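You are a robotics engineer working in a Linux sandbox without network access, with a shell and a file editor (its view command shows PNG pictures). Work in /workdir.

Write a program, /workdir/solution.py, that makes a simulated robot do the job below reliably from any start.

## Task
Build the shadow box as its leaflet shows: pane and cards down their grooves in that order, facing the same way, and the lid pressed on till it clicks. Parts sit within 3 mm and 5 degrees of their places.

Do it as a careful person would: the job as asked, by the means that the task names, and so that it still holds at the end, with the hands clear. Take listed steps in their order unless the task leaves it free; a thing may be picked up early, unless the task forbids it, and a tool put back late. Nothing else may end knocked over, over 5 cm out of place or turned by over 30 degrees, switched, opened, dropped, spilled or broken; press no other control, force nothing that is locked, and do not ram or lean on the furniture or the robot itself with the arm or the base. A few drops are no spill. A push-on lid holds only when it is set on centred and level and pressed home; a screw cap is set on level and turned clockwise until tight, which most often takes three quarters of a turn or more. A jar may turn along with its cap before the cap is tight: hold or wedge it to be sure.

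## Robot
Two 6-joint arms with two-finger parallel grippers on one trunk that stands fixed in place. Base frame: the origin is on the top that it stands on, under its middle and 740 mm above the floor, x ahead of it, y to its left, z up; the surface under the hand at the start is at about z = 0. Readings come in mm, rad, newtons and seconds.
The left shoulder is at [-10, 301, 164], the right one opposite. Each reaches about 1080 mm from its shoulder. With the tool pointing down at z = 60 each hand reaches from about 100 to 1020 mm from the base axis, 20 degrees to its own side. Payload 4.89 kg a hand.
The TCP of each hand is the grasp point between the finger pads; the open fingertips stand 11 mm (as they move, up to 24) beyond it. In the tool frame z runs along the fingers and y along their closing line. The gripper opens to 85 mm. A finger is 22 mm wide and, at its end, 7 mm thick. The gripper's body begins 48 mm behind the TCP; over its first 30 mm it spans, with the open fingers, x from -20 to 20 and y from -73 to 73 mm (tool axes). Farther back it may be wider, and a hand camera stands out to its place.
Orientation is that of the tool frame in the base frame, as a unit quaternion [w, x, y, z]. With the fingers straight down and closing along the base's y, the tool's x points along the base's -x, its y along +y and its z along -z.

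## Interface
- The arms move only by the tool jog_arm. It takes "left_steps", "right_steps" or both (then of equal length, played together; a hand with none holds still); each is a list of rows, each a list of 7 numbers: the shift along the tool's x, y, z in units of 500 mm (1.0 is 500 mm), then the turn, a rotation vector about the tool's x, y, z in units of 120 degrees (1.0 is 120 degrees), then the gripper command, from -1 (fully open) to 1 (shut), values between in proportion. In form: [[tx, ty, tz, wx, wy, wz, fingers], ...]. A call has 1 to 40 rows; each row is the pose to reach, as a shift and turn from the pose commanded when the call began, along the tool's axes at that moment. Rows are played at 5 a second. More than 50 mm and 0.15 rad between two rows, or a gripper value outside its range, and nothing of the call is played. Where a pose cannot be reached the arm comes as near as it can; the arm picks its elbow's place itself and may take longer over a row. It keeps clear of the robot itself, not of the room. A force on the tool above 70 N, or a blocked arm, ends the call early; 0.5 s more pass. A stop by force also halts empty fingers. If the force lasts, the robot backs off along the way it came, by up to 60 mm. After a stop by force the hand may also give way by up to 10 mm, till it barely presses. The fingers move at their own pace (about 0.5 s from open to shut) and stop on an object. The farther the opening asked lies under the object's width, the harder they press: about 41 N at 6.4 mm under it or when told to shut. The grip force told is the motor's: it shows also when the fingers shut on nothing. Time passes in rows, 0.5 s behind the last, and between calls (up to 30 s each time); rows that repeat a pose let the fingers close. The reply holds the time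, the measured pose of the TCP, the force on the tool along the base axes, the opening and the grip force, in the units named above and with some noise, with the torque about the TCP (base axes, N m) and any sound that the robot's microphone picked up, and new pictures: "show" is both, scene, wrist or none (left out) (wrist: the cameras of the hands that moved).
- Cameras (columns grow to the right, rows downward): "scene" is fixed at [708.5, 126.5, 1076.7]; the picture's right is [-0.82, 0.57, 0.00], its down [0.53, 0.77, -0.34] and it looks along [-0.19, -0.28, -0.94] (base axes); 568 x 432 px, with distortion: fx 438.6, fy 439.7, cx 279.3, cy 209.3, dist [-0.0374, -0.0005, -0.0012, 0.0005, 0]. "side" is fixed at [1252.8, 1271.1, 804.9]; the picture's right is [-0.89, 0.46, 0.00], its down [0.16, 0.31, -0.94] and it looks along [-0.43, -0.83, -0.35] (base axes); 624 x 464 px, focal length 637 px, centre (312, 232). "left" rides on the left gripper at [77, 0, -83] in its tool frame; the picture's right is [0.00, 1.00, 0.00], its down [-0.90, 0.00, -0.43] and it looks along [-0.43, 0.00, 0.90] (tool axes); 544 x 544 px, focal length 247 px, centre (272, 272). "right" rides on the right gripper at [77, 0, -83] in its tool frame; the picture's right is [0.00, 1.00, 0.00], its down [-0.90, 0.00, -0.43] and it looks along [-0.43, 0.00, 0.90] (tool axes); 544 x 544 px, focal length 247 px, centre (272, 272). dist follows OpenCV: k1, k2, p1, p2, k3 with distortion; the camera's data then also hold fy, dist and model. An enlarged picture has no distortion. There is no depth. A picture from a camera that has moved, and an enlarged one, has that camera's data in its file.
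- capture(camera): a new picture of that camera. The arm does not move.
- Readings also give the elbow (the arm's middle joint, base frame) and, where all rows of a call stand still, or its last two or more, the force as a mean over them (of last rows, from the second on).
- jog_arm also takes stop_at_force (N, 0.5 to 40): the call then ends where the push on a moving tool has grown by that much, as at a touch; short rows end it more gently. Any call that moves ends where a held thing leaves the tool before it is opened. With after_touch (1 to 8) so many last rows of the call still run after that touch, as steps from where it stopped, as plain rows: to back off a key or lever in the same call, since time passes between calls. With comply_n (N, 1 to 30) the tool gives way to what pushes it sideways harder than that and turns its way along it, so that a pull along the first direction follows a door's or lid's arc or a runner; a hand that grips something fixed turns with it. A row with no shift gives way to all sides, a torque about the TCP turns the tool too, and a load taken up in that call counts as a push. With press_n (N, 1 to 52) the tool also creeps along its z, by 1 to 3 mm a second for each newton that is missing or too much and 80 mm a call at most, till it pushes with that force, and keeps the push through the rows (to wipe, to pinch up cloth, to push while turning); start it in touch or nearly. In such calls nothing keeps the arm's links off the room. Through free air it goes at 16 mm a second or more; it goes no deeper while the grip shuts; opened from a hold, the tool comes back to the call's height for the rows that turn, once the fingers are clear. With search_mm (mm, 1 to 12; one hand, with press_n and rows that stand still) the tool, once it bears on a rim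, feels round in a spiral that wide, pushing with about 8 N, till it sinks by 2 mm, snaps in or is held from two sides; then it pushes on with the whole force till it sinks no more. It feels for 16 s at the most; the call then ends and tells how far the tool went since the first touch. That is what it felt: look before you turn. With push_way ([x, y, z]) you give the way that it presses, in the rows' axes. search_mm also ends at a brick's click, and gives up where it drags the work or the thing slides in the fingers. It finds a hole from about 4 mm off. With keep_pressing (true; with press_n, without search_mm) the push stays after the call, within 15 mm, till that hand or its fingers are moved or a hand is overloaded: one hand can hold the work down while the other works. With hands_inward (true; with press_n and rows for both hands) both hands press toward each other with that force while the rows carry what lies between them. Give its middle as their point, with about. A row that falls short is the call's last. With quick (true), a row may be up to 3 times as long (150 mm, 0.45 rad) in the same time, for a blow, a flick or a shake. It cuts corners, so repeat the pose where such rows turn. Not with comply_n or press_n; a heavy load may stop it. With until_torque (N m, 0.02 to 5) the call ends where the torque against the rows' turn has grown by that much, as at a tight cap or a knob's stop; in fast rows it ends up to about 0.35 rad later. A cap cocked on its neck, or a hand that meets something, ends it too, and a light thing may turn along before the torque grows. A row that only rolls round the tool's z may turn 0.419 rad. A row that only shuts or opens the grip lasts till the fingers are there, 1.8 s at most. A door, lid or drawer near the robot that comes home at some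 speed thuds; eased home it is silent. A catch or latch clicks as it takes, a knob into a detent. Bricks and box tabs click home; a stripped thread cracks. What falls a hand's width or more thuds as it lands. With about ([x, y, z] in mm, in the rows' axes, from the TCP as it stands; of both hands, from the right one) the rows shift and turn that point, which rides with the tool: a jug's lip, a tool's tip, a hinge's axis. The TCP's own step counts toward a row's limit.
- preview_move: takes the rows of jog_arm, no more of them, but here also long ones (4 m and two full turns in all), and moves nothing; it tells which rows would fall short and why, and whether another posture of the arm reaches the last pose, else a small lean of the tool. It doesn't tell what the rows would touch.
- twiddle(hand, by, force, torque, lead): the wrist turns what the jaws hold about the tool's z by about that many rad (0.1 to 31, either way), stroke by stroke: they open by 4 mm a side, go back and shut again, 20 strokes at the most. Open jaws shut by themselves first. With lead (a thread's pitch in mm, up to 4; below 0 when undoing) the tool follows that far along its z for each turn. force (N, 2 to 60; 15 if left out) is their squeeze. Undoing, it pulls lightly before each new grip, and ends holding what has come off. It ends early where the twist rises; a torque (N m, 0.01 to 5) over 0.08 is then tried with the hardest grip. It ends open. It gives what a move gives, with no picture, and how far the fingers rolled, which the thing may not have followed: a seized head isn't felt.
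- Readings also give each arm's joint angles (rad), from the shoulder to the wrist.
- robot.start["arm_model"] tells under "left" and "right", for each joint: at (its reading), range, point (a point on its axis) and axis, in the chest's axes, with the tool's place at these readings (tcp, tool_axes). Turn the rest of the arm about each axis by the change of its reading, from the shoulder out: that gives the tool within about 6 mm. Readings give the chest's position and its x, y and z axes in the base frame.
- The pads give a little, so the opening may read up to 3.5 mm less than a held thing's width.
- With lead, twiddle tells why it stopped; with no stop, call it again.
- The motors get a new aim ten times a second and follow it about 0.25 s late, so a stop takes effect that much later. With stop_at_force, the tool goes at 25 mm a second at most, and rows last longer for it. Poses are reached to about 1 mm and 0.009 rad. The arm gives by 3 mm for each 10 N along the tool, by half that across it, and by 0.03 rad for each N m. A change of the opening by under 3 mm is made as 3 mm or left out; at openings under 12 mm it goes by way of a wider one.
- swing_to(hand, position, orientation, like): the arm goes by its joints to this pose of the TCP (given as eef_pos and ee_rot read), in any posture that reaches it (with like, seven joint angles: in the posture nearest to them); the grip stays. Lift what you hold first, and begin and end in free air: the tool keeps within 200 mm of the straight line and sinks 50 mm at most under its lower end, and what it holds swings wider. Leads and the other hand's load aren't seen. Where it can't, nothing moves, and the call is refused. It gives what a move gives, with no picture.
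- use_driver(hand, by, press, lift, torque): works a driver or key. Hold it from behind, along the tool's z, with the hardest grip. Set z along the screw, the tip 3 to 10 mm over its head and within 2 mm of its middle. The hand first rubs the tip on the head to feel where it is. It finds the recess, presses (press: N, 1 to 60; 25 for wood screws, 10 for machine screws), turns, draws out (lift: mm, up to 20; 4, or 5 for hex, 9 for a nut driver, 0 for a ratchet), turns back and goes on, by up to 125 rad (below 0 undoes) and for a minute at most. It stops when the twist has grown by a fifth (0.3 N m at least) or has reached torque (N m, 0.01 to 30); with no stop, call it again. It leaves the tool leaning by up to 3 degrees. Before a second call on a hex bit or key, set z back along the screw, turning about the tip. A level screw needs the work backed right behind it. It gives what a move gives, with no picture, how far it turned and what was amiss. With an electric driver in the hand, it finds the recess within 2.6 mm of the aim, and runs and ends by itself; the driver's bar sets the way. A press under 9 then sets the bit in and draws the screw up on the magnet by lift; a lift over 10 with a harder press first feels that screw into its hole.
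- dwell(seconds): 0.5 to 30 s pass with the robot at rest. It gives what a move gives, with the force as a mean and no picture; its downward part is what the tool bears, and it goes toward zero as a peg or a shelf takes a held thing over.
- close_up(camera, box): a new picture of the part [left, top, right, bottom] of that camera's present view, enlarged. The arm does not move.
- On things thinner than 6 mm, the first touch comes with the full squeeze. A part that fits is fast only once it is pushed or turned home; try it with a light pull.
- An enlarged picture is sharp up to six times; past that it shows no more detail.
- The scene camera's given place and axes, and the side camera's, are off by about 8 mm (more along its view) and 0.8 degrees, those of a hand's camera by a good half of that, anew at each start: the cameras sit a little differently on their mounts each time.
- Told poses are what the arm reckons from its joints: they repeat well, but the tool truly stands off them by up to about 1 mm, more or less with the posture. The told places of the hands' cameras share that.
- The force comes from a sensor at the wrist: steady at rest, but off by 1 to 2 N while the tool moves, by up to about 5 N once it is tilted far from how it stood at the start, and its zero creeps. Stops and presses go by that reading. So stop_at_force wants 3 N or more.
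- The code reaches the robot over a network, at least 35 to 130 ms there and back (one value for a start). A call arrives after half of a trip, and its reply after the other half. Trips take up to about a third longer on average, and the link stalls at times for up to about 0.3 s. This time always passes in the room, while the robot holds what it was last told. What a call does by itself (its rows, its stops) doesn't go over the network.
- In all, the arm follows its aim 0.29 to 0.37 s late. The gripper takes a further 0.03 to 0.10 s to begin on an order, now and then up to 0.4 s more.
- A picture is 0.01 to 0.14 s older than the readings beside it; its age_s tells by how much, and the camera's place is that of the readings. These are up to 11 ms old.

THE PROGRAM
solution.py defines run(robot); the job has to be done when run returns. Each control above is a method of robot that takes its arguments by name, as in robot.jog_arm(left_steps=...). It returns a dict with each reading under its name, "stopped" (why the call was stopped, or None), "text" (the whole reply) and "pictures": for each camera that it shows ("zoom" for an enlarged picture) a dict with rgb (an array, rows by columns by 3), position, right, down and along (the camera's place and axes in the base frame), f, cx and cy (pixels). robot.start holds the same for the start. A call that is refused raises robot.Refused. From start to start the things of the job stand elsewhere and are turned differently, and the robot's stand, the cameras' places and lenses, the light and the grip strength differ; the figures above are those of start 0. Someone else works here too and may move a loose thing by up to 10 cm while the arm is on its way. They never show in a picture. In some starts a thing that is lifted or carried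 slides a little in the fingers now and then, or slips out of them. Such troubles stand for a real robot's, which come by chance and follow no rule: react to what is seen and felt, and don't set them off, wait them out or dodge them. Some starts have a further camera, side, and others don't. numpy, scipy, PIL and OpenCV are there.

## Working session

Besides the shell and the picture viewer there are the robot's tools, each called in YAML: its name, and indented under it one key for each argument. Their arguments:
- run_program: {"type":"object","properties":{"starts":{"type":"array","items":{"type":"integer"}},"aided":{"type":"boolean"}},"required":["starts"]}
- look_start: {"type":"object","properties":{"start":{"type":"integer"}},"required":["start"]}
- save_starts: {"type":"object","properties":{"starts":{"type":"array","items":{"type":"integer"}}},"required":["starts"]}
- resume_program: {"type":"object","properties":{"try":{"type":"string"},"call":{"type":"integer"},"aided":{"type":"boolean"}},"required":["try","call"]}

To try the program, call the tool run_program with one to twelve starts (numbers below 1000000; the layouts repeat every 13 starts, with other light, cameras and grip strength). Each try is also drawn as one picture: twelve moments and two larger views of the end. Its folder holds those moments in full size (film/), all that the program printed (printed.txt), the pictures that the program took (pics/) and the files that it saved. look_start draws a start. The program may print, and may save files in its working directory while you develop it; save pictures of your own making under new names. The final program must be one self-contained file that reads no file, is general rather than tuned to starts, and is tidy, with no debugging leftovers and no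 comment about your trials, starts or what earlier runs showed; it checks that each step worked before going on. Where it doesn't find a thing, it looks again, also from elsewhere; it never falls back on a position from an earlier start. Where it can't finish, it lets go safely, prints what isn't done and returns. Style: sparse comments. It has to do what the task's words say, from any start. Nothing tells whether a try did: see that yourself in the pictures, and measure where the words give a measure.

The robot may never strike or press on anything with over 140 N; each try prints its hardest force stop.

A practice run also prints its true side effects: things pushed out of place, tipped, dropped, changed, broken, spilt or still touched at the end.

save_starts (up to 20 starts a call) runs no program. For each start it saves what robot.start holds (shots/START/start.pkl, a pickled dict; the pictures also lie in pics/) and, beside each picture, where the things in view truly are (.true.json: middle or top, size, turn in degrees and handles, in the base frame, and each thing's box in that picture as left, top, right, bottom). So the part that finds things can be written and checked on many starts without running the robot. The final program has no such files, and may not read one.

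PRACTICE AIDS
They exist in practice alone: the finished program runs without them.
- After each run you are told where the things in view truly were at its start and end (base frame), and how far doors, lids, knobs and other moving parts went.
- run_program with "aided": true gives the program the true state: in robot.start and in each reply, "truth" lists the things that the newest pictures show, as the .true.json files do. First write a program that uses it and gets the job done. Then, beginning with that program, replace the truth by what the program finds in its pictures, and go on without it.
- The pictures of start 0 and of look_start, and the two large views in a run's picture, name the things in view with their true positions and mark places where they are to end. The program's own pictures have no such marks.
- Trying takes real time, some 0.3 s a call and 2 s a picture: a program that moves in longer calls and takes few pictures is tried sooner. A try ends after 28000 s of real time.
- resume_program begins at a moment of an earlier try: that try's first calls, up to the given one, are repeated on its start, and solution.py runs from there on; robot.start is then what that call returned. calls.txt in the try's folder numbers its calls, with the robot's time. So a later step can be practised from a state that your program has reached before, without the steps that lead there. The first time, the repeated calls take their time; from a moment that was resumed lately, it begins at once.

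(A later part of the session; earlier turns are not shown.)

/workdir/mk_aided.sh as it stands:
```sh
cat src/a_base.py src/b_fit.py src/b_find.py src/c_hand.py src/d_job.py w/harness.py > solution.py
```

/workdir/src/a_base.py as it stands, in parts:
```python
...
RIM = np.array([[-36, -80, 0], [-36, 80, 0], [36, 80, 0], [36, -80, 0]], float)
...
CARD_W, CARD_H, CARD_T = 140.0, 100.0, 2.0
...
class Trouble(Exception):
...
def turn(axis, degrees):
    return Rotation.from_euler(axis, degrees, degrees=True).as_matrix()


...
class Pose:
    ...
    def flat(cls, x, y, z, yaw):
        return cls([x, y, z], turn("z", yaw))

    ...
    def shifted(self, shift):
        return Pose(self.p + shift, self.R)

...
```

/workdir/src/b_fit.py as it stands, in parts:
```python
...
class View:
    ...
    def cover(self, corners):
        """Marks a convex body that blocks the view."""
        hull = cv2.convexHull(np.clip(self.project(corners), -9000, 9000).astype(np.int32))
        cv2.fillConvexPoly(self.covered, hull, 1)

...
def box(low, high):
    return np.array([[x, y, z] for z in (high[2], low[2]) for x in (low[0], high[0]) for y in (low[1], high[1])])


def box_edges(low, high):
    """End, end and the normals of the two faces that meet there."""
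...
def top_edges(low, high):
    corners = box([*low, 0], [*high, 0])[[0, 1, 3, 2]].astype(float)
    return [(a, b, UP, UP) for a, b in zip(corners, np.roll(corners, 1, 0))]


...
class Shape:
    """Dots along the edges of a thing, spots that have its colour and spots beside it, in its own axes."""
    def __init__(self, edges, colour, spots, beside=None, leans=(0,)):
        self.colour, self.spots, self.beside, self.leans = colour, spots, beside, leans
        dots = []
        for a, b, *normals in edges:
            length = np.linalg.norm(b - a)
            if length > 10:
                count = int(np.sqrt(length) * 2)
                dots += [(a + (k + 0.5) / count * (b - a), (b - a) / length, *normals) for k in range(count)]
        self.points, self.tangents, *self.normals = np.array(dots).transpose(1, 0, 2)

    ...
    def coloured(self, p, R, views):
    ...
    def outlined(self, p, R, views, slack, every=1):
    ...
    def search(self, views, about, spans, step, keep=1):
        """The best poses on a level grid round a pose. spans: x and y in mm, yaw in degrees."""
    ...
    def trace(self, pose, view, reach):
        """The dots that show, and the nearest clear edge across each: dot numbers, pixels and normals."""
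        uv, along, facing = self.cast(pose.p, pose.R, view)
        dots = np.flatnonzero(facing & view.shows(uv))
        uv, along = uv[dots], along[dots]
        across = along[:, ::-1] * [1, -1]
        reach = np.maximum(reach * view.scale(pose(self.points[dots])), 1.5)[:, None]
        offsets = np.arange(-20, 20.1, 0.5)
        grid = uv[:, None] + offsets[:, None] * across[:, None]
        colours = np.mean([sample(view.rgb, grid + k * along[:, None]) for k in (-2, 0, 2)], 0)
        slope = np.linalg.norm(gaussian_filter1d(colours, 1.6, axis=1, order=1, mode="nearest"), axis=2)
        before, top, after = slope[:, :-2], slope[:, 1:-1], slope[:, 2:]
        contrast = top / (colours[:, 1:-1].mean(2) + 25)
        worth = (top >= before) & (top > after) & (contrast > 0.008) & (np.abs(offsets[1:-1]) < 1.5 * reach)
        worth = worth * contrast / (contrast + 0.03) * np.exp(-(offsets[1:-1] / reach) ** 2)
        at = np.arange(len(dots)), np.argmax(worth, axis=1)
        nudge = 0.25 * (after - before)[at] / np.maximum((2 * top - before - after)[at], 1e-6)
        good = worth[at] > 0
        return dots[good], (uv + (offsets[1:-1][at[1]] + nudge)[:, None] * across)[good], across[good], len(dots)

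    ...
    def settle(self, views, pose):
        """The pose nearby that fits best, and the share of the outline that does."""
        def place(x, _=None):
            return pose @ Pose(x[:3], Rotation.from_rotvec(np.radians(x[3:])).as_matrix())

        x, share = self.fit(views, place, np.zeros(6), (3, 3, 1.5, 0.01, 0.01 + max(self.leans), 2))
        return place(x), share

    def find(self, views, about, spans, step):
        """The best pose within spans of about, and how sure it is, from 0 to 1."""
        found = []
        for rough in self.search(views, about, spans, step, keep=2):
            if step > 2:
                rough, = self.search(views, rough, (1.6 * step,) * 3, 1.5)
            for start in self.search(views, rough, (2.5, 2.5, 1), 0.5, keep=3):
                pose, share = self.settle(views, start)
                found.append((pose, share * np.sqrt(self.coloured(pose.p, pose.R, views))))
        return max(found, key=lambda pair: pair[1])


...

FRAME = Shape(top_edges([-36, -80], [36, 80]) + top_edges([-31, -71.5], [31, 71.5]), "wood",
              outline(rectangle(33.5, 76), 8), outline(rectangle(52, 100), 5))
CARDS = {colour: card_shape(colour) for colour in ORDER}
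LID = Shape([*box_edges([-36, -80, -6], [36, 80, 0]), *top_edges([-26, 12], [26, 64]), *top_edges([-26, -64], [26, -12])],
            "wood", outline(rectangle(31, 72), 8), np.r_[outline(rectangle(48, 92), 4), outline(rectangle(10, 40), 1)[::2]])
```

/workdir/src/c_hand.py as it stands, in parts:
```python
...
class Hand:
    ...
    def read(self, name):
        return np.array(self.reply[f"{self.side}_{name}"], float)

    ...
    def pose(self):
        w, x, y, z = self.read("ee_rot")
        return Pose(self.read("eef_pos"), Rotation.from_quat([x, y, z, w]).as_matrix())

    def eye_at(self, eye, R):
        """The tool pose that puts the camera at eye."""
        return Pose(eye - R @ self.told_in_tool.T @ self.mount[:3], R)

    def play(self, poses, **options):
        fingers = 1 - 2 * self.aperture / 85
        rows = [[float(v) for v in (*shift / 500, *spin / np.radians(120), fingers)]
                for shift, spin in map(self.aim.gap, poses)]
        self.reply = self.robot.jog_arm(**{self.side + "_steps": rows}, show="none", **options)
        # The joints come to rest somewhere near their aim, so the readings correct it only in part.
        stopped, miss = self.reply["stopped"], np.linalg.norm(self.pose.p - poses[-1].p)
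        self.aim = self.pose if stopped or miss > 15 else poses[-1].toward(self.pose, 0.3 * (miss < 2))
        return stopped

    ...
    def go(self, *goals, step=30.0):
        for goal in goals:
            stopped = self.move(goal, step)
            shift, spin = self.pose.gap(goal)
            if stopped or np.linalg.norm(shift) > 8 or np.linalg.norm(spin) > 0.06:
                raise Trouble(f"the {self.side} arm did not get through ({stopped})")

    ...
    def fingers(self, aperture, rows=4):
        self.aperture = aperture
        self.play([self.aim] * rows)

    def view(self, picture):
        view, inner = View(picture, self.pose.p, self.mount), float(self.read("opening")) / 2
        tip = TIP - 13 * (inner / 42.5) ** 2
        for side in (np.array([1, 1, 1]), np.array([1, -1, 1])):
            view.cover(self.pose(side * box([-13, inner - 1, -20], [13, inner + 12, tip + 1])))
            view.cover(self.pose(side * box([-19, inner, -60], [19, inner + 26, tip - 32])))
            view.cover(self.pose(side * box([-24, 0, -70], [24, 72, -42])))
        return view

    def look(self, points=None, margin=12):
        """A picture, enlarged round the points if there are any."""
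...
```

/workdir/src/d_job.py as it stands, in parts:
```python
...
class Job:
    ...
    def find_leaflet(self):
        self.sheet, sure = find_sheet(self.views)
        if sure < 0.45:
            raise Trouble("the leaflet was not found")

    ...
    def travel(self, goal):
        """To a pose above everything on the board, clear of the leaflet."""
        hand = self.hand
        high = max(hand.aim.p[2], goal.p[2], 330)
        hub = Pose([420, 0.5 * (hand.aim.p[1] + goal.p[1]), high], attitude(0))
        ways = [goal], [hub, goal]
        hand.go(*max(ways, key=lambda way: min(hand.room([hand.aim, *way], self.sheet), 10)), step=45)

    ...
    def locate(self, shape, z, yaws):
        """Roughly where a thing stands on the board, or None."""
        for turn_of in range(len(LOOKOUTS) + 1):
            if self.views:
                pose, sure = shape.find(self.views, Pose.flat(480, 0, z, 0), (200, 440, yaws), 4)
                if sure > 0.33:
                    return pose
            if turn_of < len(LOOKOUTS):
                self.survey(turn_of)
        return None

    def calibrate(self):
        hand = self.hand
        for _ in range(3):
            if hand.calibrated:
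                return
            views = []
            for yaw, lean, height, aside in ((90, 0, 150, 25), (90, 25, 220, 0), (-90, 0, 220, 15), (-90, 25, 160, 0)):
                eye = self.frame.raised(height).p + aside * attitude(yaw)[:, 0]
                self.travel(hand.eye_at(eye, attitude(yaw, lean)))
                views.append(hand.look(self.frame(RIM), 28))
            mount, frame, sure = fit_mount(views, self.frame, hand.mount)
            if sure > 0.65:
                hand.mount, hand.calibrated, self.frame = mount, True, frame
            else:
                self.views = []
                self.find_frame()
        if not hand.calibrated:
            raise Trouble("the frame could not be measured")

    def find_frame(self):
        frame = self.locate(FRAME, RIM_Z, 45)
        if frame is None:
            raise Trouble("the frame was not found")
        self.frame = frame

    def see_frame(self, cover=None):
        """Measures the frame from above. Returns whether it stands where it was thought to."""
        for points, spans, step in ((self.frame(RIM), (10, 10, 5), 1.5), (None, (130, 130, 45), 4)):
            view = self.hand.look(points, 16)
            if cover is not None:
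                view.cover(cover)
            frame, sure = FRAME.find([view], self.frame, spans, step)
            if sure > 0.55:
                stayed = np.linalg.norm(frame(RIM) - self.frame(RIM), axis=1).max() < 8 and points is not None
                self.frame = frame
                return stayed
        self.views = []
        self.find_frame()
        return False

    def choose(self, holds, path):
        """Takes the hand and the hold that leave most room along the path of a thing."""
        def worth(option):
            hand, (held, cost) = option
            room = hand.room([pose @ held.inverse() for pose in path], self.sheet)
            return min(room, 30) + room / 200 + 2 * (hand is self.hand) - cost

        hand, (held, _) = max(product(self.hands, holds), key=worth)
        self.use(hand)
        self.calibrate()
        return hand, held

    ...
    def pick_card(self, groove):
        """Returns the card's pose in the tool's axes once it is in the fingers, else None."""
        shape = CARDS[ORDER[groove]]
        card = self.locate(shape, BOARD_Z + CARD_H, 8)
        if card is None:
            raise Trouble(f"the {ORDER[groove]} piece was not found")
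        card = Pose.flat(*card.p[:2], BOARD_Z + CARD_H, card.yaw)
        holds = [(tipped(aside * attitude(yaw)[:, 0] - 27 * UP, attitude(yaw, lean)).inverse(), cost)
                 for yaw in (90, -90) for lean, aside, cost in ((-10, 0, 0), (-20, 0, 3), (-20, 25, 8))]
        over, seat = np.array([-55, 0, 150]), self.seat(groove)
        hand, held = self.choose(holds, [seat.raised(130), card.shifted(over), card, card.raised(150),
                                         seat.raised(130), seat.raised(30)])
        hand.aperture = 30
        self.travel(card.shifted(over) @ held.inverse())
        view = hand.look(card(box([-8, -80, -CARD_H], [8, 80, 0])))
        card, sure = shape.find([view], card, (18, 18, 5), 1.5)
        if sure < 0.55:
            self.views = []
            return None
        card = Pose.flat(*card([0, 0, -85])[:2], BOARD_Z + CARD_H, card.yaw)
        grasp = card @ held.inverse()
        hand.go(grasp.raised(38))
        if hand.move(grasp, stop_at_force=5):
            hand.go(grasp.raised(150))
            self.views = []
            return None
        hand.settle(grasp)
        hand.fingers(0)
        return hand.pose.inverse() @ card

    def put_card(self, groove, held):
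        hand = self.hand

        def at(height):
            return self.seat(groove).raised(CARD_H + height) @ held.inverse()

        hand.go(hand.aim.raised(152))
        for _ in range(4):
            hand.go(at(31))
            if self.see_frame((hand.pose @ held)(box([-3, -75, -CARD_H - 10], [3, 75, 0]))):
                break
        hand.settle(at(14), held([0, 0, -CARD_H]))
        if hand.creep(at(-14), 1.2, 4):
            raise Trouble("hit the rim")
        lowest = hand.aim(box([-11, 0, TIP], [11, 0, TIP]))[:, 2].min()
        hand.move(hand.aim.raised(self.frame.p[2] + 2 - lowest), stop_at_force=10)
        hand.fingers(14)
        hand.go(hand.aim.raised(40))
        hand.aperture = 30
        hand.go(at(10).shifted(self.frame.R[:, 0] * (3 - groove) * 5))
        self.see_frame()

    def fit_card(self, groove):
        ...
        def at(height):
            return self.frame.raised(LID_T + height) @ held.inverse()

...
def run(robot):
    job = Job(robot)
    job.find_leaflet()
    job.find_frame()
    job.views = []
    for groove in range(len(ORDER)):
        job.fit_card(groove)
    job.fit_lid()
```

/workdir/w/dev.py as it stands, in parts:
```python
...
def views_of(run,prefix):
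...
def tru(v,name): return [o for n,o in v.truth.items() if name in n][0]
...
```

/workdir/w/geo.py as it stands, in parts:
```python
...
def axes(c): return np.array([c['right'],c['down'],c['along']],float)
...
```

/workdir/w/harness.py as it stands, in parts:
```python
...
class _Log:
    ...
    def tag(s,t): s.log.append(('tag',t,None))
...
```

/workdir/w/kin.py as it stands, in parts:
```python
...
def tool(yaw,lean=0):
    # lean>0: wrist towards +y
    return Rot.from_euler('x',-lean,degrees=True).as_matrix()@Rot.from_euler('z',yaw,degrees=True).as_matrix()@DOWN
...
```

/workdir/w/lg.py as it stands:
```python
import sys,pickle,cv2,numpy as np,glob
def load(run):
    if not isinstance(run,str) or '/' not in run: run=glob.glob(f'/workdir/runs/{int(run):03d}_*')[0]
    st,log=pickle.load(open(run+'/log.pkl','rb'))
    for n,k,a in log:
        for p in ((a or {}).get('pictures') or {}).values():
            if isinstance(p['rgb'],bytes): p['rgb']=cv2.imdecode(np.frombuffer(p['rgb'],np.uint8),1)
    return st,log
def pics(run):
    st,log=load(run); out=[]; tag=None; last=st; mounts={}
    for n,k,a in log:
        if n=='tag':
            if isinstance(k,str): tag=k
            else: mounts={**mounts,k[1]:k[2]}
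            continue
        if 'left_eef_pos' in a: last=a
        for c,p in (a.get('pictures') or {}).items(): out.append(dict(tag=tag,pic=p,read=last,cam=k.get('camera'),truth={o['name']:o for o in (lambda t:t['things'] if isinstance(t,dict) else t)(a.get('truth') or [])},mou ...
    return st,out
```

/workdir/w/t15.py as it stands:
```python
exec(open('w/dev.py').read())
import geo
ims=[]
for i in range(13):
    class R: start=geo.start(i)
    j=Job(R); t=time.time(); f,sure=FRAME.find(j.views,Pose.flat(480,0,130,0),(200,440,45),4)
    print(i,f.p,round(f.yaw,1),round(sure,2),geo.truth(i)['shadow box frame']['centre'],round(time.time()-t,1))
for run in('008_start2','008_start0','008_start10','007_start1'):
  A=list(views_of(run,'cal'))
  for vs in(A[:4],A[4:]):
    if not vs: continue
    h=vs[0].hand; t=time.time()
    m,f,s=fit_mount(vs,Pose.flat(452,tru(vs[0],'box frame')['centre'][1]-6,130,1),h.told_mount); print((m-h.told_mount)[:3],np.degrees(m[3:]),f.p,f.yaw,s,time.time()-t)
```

View /workdir/w/m.png

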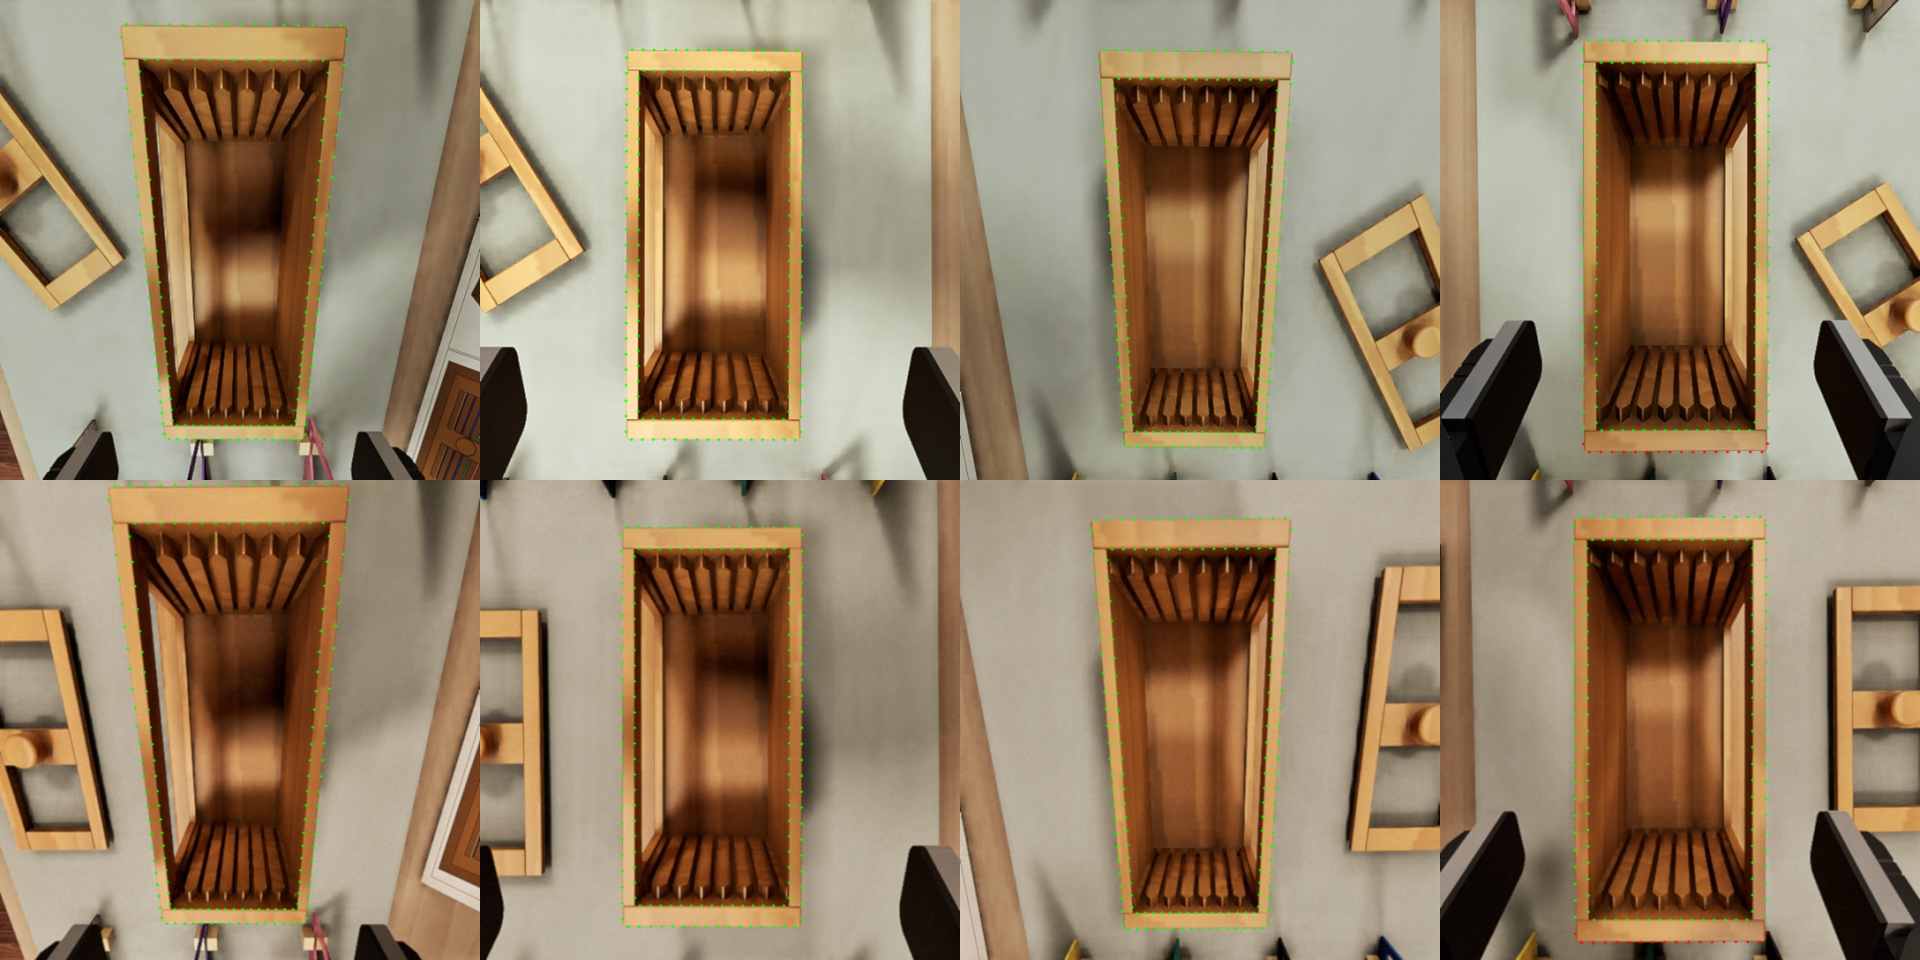

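```bash
cd /workdir && python3 - <<'E'
s=open('src/c_hand.py').read()
s=s.replace("box([-24, 0, -70], [24, 72, -42])","box([-20, 0, -70], [20, 72, -48])")
s=s.replace("box([-19, inner, -60], [19, inner + 26, tip - 32])","box([-18, inner + 2, -60], [18, inner + 26, tip - 36])")
s=s.replace("box([-13, inner - 1, -20], [13, inner + 12, tip + 1])","box([-12, inner - 1, -20], [12, inner + 11, tip])")
open('src/c_hand.py','w').write(s)
s=open('src/b_fit.py').read()
s=s.replace('''            if length > 10:
                count = int(np.sqrt(length) * 2)
                dots += [(a + (k + 0.5) / count * (b - a), (b - a) / length, *normals) for k in range(count)]
''','''            if length > 10:
                dots += [(a + (k + 0.5) / 20 * (b - a), (b - a) / length, *normals) for k in range(20)]
''')
s=s.replace("for k in (-2, 0, 2)], 0)","for k in (-3, -1, 1, 3)], 0)")
s=s.replace("found.append((pose, share * np.sqrt(self.coloured(pose.p, pose.R, views))))",
"""looks = self.coloured(pose.p, pose.R, views) * self.outlined(pose.p, pose.R, views, 0.25)
                found.append((pose, share * np.sqrt(looks)))""")
open('src/b_fit.py','w').write(s)
E
cat > w/t17.py <<'E'
exec(open('w/dev.py').read())
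def margin(S,v,T,spans,zc):
    res=[]
    for rough in S.search([v],T@Pose.flat(2,-3,0,1),spans,1.5,keep=8):
        for st in S.search([v],rough,(2.5,2.5,1),0.5,keep=2):
            p,sh=S.settle([v],st); c=S.coloured(p.p,p.R,[v]); o=S.outlined(p.p,p.R,[v],0.25)
            res.append((np.linalg.norm((p([0,0,zc])-T([0,0,zc]))[:2]),sh,c,o,sh*np.sqrt(c*o)))
    res=np.array(res); ok=res[res[:,0]<1.5]; bad=res[res[:,0]>=1.5]
    f=lambda a: a[np.argmax(a[:,4])] if len(a) else None
    return f(ok),f(bad)
for run in ('008_start2','008_start10'):
  for pre in('cal','held','card','lid','near lid'):
    for v in views_of(run,pre):
        if pre in('cal','held'):
            if 'lid' in v.tag: continue
            t=tru(v,'box frame'); T=Pose.flat(*t['centre'][:2],129.5,t['yaw']-90)
            if pre=='held': v.cover(v.tool(box([-100,-3,-30],[40,3,100])))
            r=margin(FRAME,v,T,(12,12,3),0)
        elif pre=='card':
            name=v.tag.split()[1]; t=tru(v,name); T=Pose.flat(*t['centre'][:2],108.7,t['yaw']-90); r=margin(CARDS[name],v,T,(12,12,3),-50)
        else:
            t=tru(v,'box lid'); T=Pose.flat(*t['centre'][:2],21,t['yaw']-90); r=margin(LID,v,T,(14,14,3),0)
        print(run,v.tag,*r)
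E
python3 w/t17.py
```

```text
008_start2 cal None [5.04 0.79 0.88 0.7  0.62]
008_start2 cal [1.09 0.44 0.91 0.58 0.32] [4.09 0.86 0.88 0.66 0.65]
008_start2 cal None [3.57 0.86 0.8  0.63 0.61]
008_start2 cal None [8.1  0.84 0.8  0.72 0.64]
008_start2 held yellow [0.75 0.91 0.69 0.76 0.66] [5.6  0.85 0.66 0.75 0.59]
008_start2 held pink [0.13 0.87 0.8  0.77 0.68] [7.9  0.89 0.9  0.72 0.71]
008_start2 held teal [0.28 0.93 0.84 0.77 0.75] [7.76 0.91 0.86 0.69 0.7 ]
008_start2 held blue [0.31 0.84 0.78 0.76 0.65] [7.89 0.91 0.85 0.68 0.7 ]
008_start2 held purple [0.81 0.88 0.87 0.78 0.72] [7.64 0.87 0.87 0.67 0.67]
008_start2 held black [1.02 0.86 0.91 0.8  0.74] [7.62 0.83 0.9  0.7  0.66]
008_start2 held pane [1.   0.92 0.99 0.79 0.81] [8.17 0.9  0.91 0.65 0.69]
008_start2 card yellow [1.08 0.97 0.8  0.72 0.73] [3.04 0.65 0.73 0.68 0.46]
008_start2 card pink [0.95 0.95 0.91 0.67 0.74] [3.27 0.74 0.81 0.6  0.52]
008_start2 card teal [1.24 0.94 0.97 0.76 0.81] [9.2  0.62 0.84 0.58 0.44]
008_start2 card blue [1.34 0.94 0.91 0.78 0.8 ] [2.56 0.76 0.94 0.66 0.6 ]
008_start2 card purple [1.18 0.93 0.94 0.75 0.78] [2.39 0.78 0.91 0.55 0.55]
008_start2 card black [0.74 0.95 0.97 0.82 0.85] [3.12 0.72 0.85 0.74 0.57]
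008_start2 card pane [1.04 0.89 0.95 0.56 0.65] [1.55 0.86 0.94 0.58 0.63]
008_start10 cal None [18.44  0.8   0.95  0.46  0.53]
008_start10 cal None [3.73 0.95 0.81 0.81 0.77]
008_start10 cal None [3.29 0.91 0.91 0.77 0.76]
008_start10 cal None [4.8  0.93 0.83 0.8  0.75]
008_start10 cal None [3.5  0.7  0.66 0.62 0.45]
008_start10 cal None [2.47 0.66 0.68 0.56 0.41]
008_start10 cal [1.36 0.34 0.72 0.43 0.19] [2.07 0.64 0.75 0.52 0.4 ]
008_start10 cal None [5.48 0.76 0.66 0.65 0.5 ]
008_start10 held yellow [0.33 0.96 0.75 0.76 0.72] [8.28 0.86 0.79 0.7  0.64]
008_start10 held pink [0.27 0.94 0.77 0.76 0.72] [8.19 0.87 0.77 0.7  0.64]
008_start10 held teal [0.47 0.94 0.76 0.72 0.7 ] [8.16 0.89 0.71 0.65 0.6 ]
008_start10 held blue [0.45 0.78 0.52 0.62 0.44] [7.97 0.76 0.55 0.54 0.41]
008_start10 held purple [0.62 0.91 0.59 0.55 0.52] [7.79 0.85 0.66 0.44 0.46]
008_start10 held black [0.15 0.87 0.79 0.72 0.66] [8.13 0.92 0.81 0.65 0.67]
008_start10 held pane [0.49 0.84 0.82 0.73 0.65] [8.45 0.85 0.71 0.66 0.58]
008_start10 card yellow [0.23 0.94 0.69 0.71 0.66] [2.35 0.78 0.68 0.64 0.51]
008_start10 card pink [0.57 0.94 0.85 0.69 0.72] [2.13 0.79 0.84 0.61 0.57]
008_start10 card teal [0.28 0.95 0.94 0.71 0.77] [1.72 0.89 0.97 0.64 0.7 ]
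008_start10 card blue [0.3  0.93 0.94 0.76 0.79] [1.8  0.8  0.91 0.65 0.62]
008_start10 card purple [0.44 0.94 0.91 0.74 0.77] [21.49  0.73  0.75  0.58  0.48]
008_start10 card black [0.31 0.92 0.88 0.77 0.75] [1.97 0.76 0.8  0.67 0.56]
008_start10 card pane [1.39 0.81 0.93 0.59 0.6 ] [2.81 0.73 0.93 0.49 0.49]
008_start10 lid [0.39 0.85 0.76 0.8  0.67] [4.01 0.58 0.77 0.51 0.36]
008_start10 near lid [0.66 0.87 0.65 0.7  0.59] [3.07 0.65 0.65 0.48 0.36]
```

```bash
cd /workdir && python3 - <<'E'
s=open('src/c_hand.py').read()
s=s.replace('''    def play(self''','''    def watching(self, point, R, height):
        """The tool pose with the camera that high above a point, which it sees clear of the fingers."""
        sight = R @ turn("y", -8.5)[:, 2]
        return self.eye_at(point + sight * height / sight[2], R)

    def play(self''',1)
open('src/c_hand.py','w').write(s)
s=open('src/b_fit.py').read()
s=s.replace("FRAME = Shape(top_edges([-36, -80], [36, 80]) + top_edges([-31, -71.5], [31, 71.5]), \"wood\",",
"FRAME = Shape([edge for edge in box_edges([-36, -80, -80], [36, 80, 0]) if edge[1][2] == 0]\n              + top_edges([-31, -71.5], [31, 71.5]), \"wood\",")
open('src/b_fit.py','w').write(s)
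s=open('src/d_job.py').read()
old=s[s.index('    def see_frame('):s.index('    def choose(')]
s=s.replace(old,'''    def see_frame(self, R, held=None):
        """Measures the frame from above, with the tool set as R in the frame's axes. Returns the picture."""
        hand = self.hand
        for _ in range(4):
            self.travel(hand.watching(self.frame.p, self.frame.R @ R, 200))
            for points, spans, step in ((self.frame(RIM), (12, 12, 5), 1.5), (None, (130, 130, 45), 4)):
                view = hand.look(points, 16)
                if held is not None:
                    view.cover((hand.pose @ held)(box([-2.5, -73, -CARD_H - 10], [2.5, 73, 0])))
                frame, sure = FRAME.find([view], self.frame, spans, step)
                if sure > (0.5 if step < 2 else 0.35):
                    moved = np.linalg.norm(frame(RIM) - self.frame(RIM), axis=1).max()
                    self.frame = frame
                    if moved < 6 and step < 2:
                        return view
                    break
            else:
                self.views = []
                self.find_frame()
        raise Trouble("the frame could not be measured")

''')
s=s.replace('''        for _ in range(4):
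            hand.go(at(31))
            if self.see_frame((hand.pose @ held)(box([-3, -75, -CARD_H - 10], [3, 75, 0]))):
                break
        hand.settle(at(14)''','''        self.see_frame(held.R.T, held)
        hand.go(at(31))
        hand.settle(at(14)''')
s=s.replace('''        hand.go(at(10).shifted(self.frame.R[:, 0] * (3 - groove) * 5))
        self.see_frame()
''','''        self.see_frame(held.R.T)
''')
s=s.replace("if sure > 0.33:","if sure > 0.25:").replace("if sure < 0.55:\n            self.views","if sure < 0.45:\n            self.views").replace("if sure > 0.65:","if sure > 0.72:")
s=s.replace("(-90, 25, 160, 0)","(-90, 25, 170, 0)")
s=s.replace('''    job.find_leaflet()
    job.find_frame()
    job.views = []
''','''    job.find_leaflet()
    job.views = []
    job.find_frame()
''')
open('src/d_job.py','w').write(s)
E
sh mk_aided.sh; python3 w/t15.py | tail -6
```

```text
[ 1.93 -2.49  8.24] [-0.13 -0.07  0.03] [ 444.39 -100.44  130.25] 0.0668524887325382 0.9241935483870968 9.293780088424683
[ 1.49 -1.93 -2.47] [-0.01  0.19  0.07] [445.25 -50.16 130.04] -0.18925014214408453 0.9171875 8.596068143844604
[ 1.8  -2.19 -3.67] [-0.05  0.55 -0.14] [444.69 -50.25 129.55] -0.019157793101136716 0.653125 8.90818166732788
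[ 4.28 -2.97  4.75] [-0.09 -0.27 -0.21] [444.84  99.59 128.34] 0.2576970371832904 0.934375 8.451104640960693
[-1.93 -0.02  6.71] [ 0.14  0.23 -0.02] [444.88  99.26 129.55] 0.0906478839514237 0.8112903225806452 8.045703649520874
[-4.29  2.27  6.01] [ 0.28  0.51 -0.42] [444.77 -50.26 129.73] 0.16039941747538625 0.925686591276252 7.825350999832153
```

run_program:
  starts: [0,10]
  aided: true

```text
start 0: the program crashed; ended at 507 s after 217 calls; force stops 0; side effects: none; picture: runs/009_start0/film.png
truly, at the start (base frame, mm): shadow box frame middle [445.0, -50.0, 70.0], turned 90.0 degrees; white rimmed pane middle [576.0, 167.0, 59.0], turned 91.0 degrees; black scenery card middle [511.0, -274.0, 59.0], turned 91.0 degrees; purple scenery card middle [477.0, 166.0, 59.0], turned 91.0 degrees; blue scenery card middle [590.0, -273.0, 59.0], turned 91.0 degrees; teal scenery card middle [430.0, -275.0, 59.0], turned 91.0 degrees; pink scenery card middle [375.0, 165.0, 59.0], turned 91.0 degrees; yellow scenery card middle [351.0, -275.0, 59.0], turned 91.0 degrees; shadow box lid middle [598.0, -94.0, 26.0], turned -58.0 degrees; shadow box leaflet middle [174.0, -22.0, 133.0], turned 88.0 degrees
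truly, at the end (base frame, mm): shadow box frame middle [445.0, -50.0, 70.0], turned 90.0 degrees; white rimmed pane middle [472.0, -51.0, 73.0], turned 89.0 degrees; black scenery card middle [433.0, -202.0, 18.0], turned 91.0 degrees; purple scenery card middle [454.0, -50.0, 73.0], turned 90.0 degrees; blue scenery card middle [445.0, -50.0, 73.0], turned 90.0 degrees; teal scenery card middle [436.0, -49.0, 73.0], turned 90.0 degrees; pink scenery card middle [427.0, -50.0, 73.0], turned 89.0 degrees; yellow scenery card middle [418.0, -49.0, 73.0], turned 90.0 degrees; shadow box lid middle [445.0, -50.0, 141.0], turned -91.0 degrees; shadow box board middle [477.0, -54.0, 13.0], turned 91.0 degrees; shadow box leaflet middle [174.0, -22.0, 133.0], turned 88.0 degrees

  141 locate black [493.3 -50.1 111.2] -0.6 sure 0.20 err [ 62.  150.9  43.2] -1.6 tilt 90
  145 locate black [391.8 -98.6 109.3] -0.4 sure 0.33 err [-39.5 102.4  41.3] -1.4 tilt 90
  chose right -90 [-0.   4.2 -3.4] room 66
  147 pick_card black [ 378.3 -114.9  109.5] -2.1 sure 0.24 err [-52.9  86.1  41.5] -3.1 tilt 90
  151 locate black [489.6 -49.  111.2] -0.5 sure 0.22 err [ 58.3 152.   43.3] -1.5 tilt 90
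  155 locate black [391.8 -83.2 109.2] -0.5 sure 0.43 err [-39.5 117.8  41.2] -1.5 tilt 90
  chose right -90 [-0.   4.2 -3.4] room 66
  157 pick_card black [378.7 -91.7 109. ] -0.6 sure 0.22 err [-52.9 109.3  41. ] -1.6 tilt 90
  end [ -12. -151.  -52.] 91.0 90
== pane 157
  161 locate pane [577.5 166.6 109.1] 0.3 sure 0.53 err [-0.2 -0.4  0.1] -0.7 tilt 2
  chose left 90 [-0.  -4.2 -3.4] room 56
  164 pick_card pane [578.2 166.9 109. ] 0.3 sure 0.63 err [ 0.8 -0.1 -0. ] -0.7 tilt 2
  173 see_frame box frame [445.4 -50.1 130. ] -0.4 sure 0.71 err [ 0.4 -0.1  0. ] -0.4 tilt 0
  slide [-0.2  0.7 -0. ] tilt 0 grip 34.5
  181 see_frame box frame [445.2 -50.  130. ] -0.5 sure 0.73 err [ 0.2  0.  -0. ] -0.5 tilt 0
  end [27. -1.  3.] 89.0 0
== lid 181
  185 locate box lid [598.3 -95.4  22.9] 32.3 sure 0.51 err [ 0.3 -1.4  1.4] 0.3 tilt 0
  chose left 90 [ 0.  0. 26.] room 19
  188 fit_lid box lid [598.  -93.3  21.8] 32.3 sure 0.59 err [0.  0.7 0.3] 0.3 tilt 0
  190 fit_lid box lid [598.  -93.7  22.1] 32.3 sure 0.70 err [0.  0.3 0.6] 0.3 tilt 0
  197 fit_lid box lid [597.9 -94.2  22.2] 32.4 sure 0.51 err [-0.1 -0.2  0.7] 0.4 tilt 0
  200 fit_lid box lid [445.1 -51.3 181.7] -0.5 sure 0.60 err [ 0.1 -0.3  1.2] -0.5 tilt 0
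  200 fit_lid box frame [448.9 -51.7 131.2] -0.4 sure 0.30 err [ 3.9 -1.7  1.2] -0.4 tilt 0
   [heard] 210 snap
Traceback (most recent call last):
  File "solution.py", line 866, in run
    try: _run(r)
         ~~~~^^^
  File "solution.py", line 798, in run
    job.fit_lid()
    ~~~~~~~~~~~^^
  File "solution.py", line 832, in g
    r=f(self,*a,**k)
  File "solution.py", line 784, in fit_lid
    hand.go(hand.aim.raised(120))
    ~~~~~~~^^^^^^^^^^^^^^^^^^^^^^
  File "solution.py", line 503, in go
    raise Trouble(f"the {self.side} arm did not get through ({stopped})")
<run_path>.Trouble: the left arm did not get through (None)

start 10: the program crashed; ended at 484 s after 202 calls; force stops 0; side effects: shadow lid is still touched; picture: runs/009_start10/film.png
truly, at the start (base frame, mm): shadow box frame middle [445.0, 100.0, 70.0], turned 90.0 degrees; white rimmed pane middle [576.0, 331.0, 59.0], turned 91.0 degrees; black scenery card middle [510.0, -110.0, 59.0], turned 91.0 degrees; purple scenery card middle [476.0, 330.0, 59.0], turned 91.0 degrees; blue scenery card middle [589.0, -109.0, 59.0], turned 91.0 degrees; teal scenery card middle [429.0, -111.0, 59.0], turned 91.0 degrees; pink scenery card middle [374.0, 329.0, 59.0], turned 91.0 degrees; yellow scenery card middle [350.0, -112.0, 59.0], turned 91.0 degrees; shadow box lid middle [587.0, 111.0, 26.0], turned 91.0 degrees
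truly, at the end (base frame, mm): shadow box frame middle [446.0, 100.0, 69.0], turned 90.0 degrees; white rimmed pane middle [473.0, 100.0, 73.0], turned 90.0 degrees; black scenery card middle [463.0, 100.0, 73.0], turned 90.0 degrees; purple scenery card middle [454.0, 101.0, 73.0], turned 90.0 degrees; blue scenery card middle [445.0, 101.0, 73.0], turned 90.0 degrees; teal scenery card middle [437.0, 100.0, 73.0], turned 90.0 degrees; pink scenery card middle [428.0, 100.0, 73.0], turned 90.0 degrees; yellow scenery card middle [419.0, 100.0, 73.0], turned 90.0 degrees; shadow box lid middle [446.0, 100.0, 141.0], turned 90.0 degrees; shadow box board middle [477.0, 110.0, 13.0], turned 91.0 degrees; shadow box leaflet middle [179.0, 23.0, 133.0], turned 88.0 degrees
 err [ 0.2  0.6 -0.7] 0.0 tilt 0
  slide [-0.6 -0.5 -0.3] tilt 0 grip 14.5
  123 see_frame box frame [445.5 100.4 129.7] 0.0 sure 0.63 err [ 0.5  0.4 -0.3] 0.0 tilt 0
  end [9. 0. 3.] 90.0 0
== black 123
  123 locate black [ 509.3 -110.   112.3] 0.3 sure 0.71 err [-2.3 -0.   3.3] -0.7 tilt 2
  chose left -90 [-0.   4.2 -3.4] room 44
  125 pick_card black [ 512.1 -109.6  107.8] 0.7 sure 0.70 err [ 0.4  0.3 -1.1] -0.3 tilt 2
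  132 see_frame box frame [445.4 100.1 129.8] 0.1 sure 0.77 err [ 0.4  0.1 -0.2] 0.1 tilt 0
  slide [ 0.1 -0.7  0.1] tilt 0 grip 14.4
  140 see_frame box frame [445.1  99.6 129.8] 0.1 sure 0.79 err [ 0.1 -0.4 -0.2] 0.1 tilt 0
  end [18. -1.  3.] 90.0 0
== pane 140
  140 locate pane [577.4 332.8 111.2] 0.6 sure 0.40 err [-0.3  1.8  2.2] -0.4 tilt 2
  chose left 90 [-0.  -8.2 -4.4] room 11
  142 pick_card pane [577.  331.2 108.9] 0.7 sure 0.70 err [-0.3  0.1 -0. ] -0.3 tilt 2
  153 see_frame box frame [445.3 100.5 129.5] 0.0 sure 0.62 err [ 0.3  0.5 -0.5] 0.0 tilt 0
  slide [-0.2 -0.6 -0.5] tilt 0 grip 14.6
  163 see_frame box frame [445.3 100.7 129.4] 0.1 sure 0.62 err [ 0.3  0.7 -0.6] 0.1 tilt 0
  end [27.  0.  3.] 90.0 0
== lid 163
  167 locate box lid [586.  111.2  21.2] 0.7 sure 0.53 err [-1.   0.2 -0.3] -0.3 tilt 0
  chose right 90 [ 0.  0. 26.] room 21
  171 fit_lid box lid [586.3 111.   20.1] 0.6 sure 0.62 err [-0.7 -0.  -1.4] -0.4 tilt 0
  173 fit_lid box lid [586.4 110.8  20.4] 0.6 sure 0.63 err [-0.6 -0.2 -1.1] -0.4 tilt 0
  178 fit_lid box lid [586.2 110.4  20.6] 0.7 sure 0.53 err [-0.8 -0.6 -0.9] -0.3 tilt 0
  181 fit_lid box lid [445.4  99.8 179.4] 0.0 sure 0.54 err [ 0.4 -0.2 -0.1] 0.0 tilt 0
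  181 fit_lid box frame [444.8  98.4 128.8] 0.2 sure 0.25 err [-0.2 -1.6 -1.2] 0.2 tilt 0
   [heard] 197 snap
Traceback (most recent call last):
  File "solution.py", line 866, in run
    try: _run(r)
         ~~~~^^^
  File "solution.py", line 798, in run
    job.fit_lid()
    ~~~~~~~~~~~^^
  File "solution.py", line 832, in g
    r=f(self,*a,**k)
  File "solution.py", line 782, in fit_lid
    hand.go(hand.aim.raised(3))
    ~~~~~~~^^^^^^^^^^^^^^^^^^^^
  File "solution.py", line 503, in go
    raise Trouble(f"the {self.side} arm did not get through ({stopped})")
<run_path>.Trouble: the right arm did not get through (None)
```

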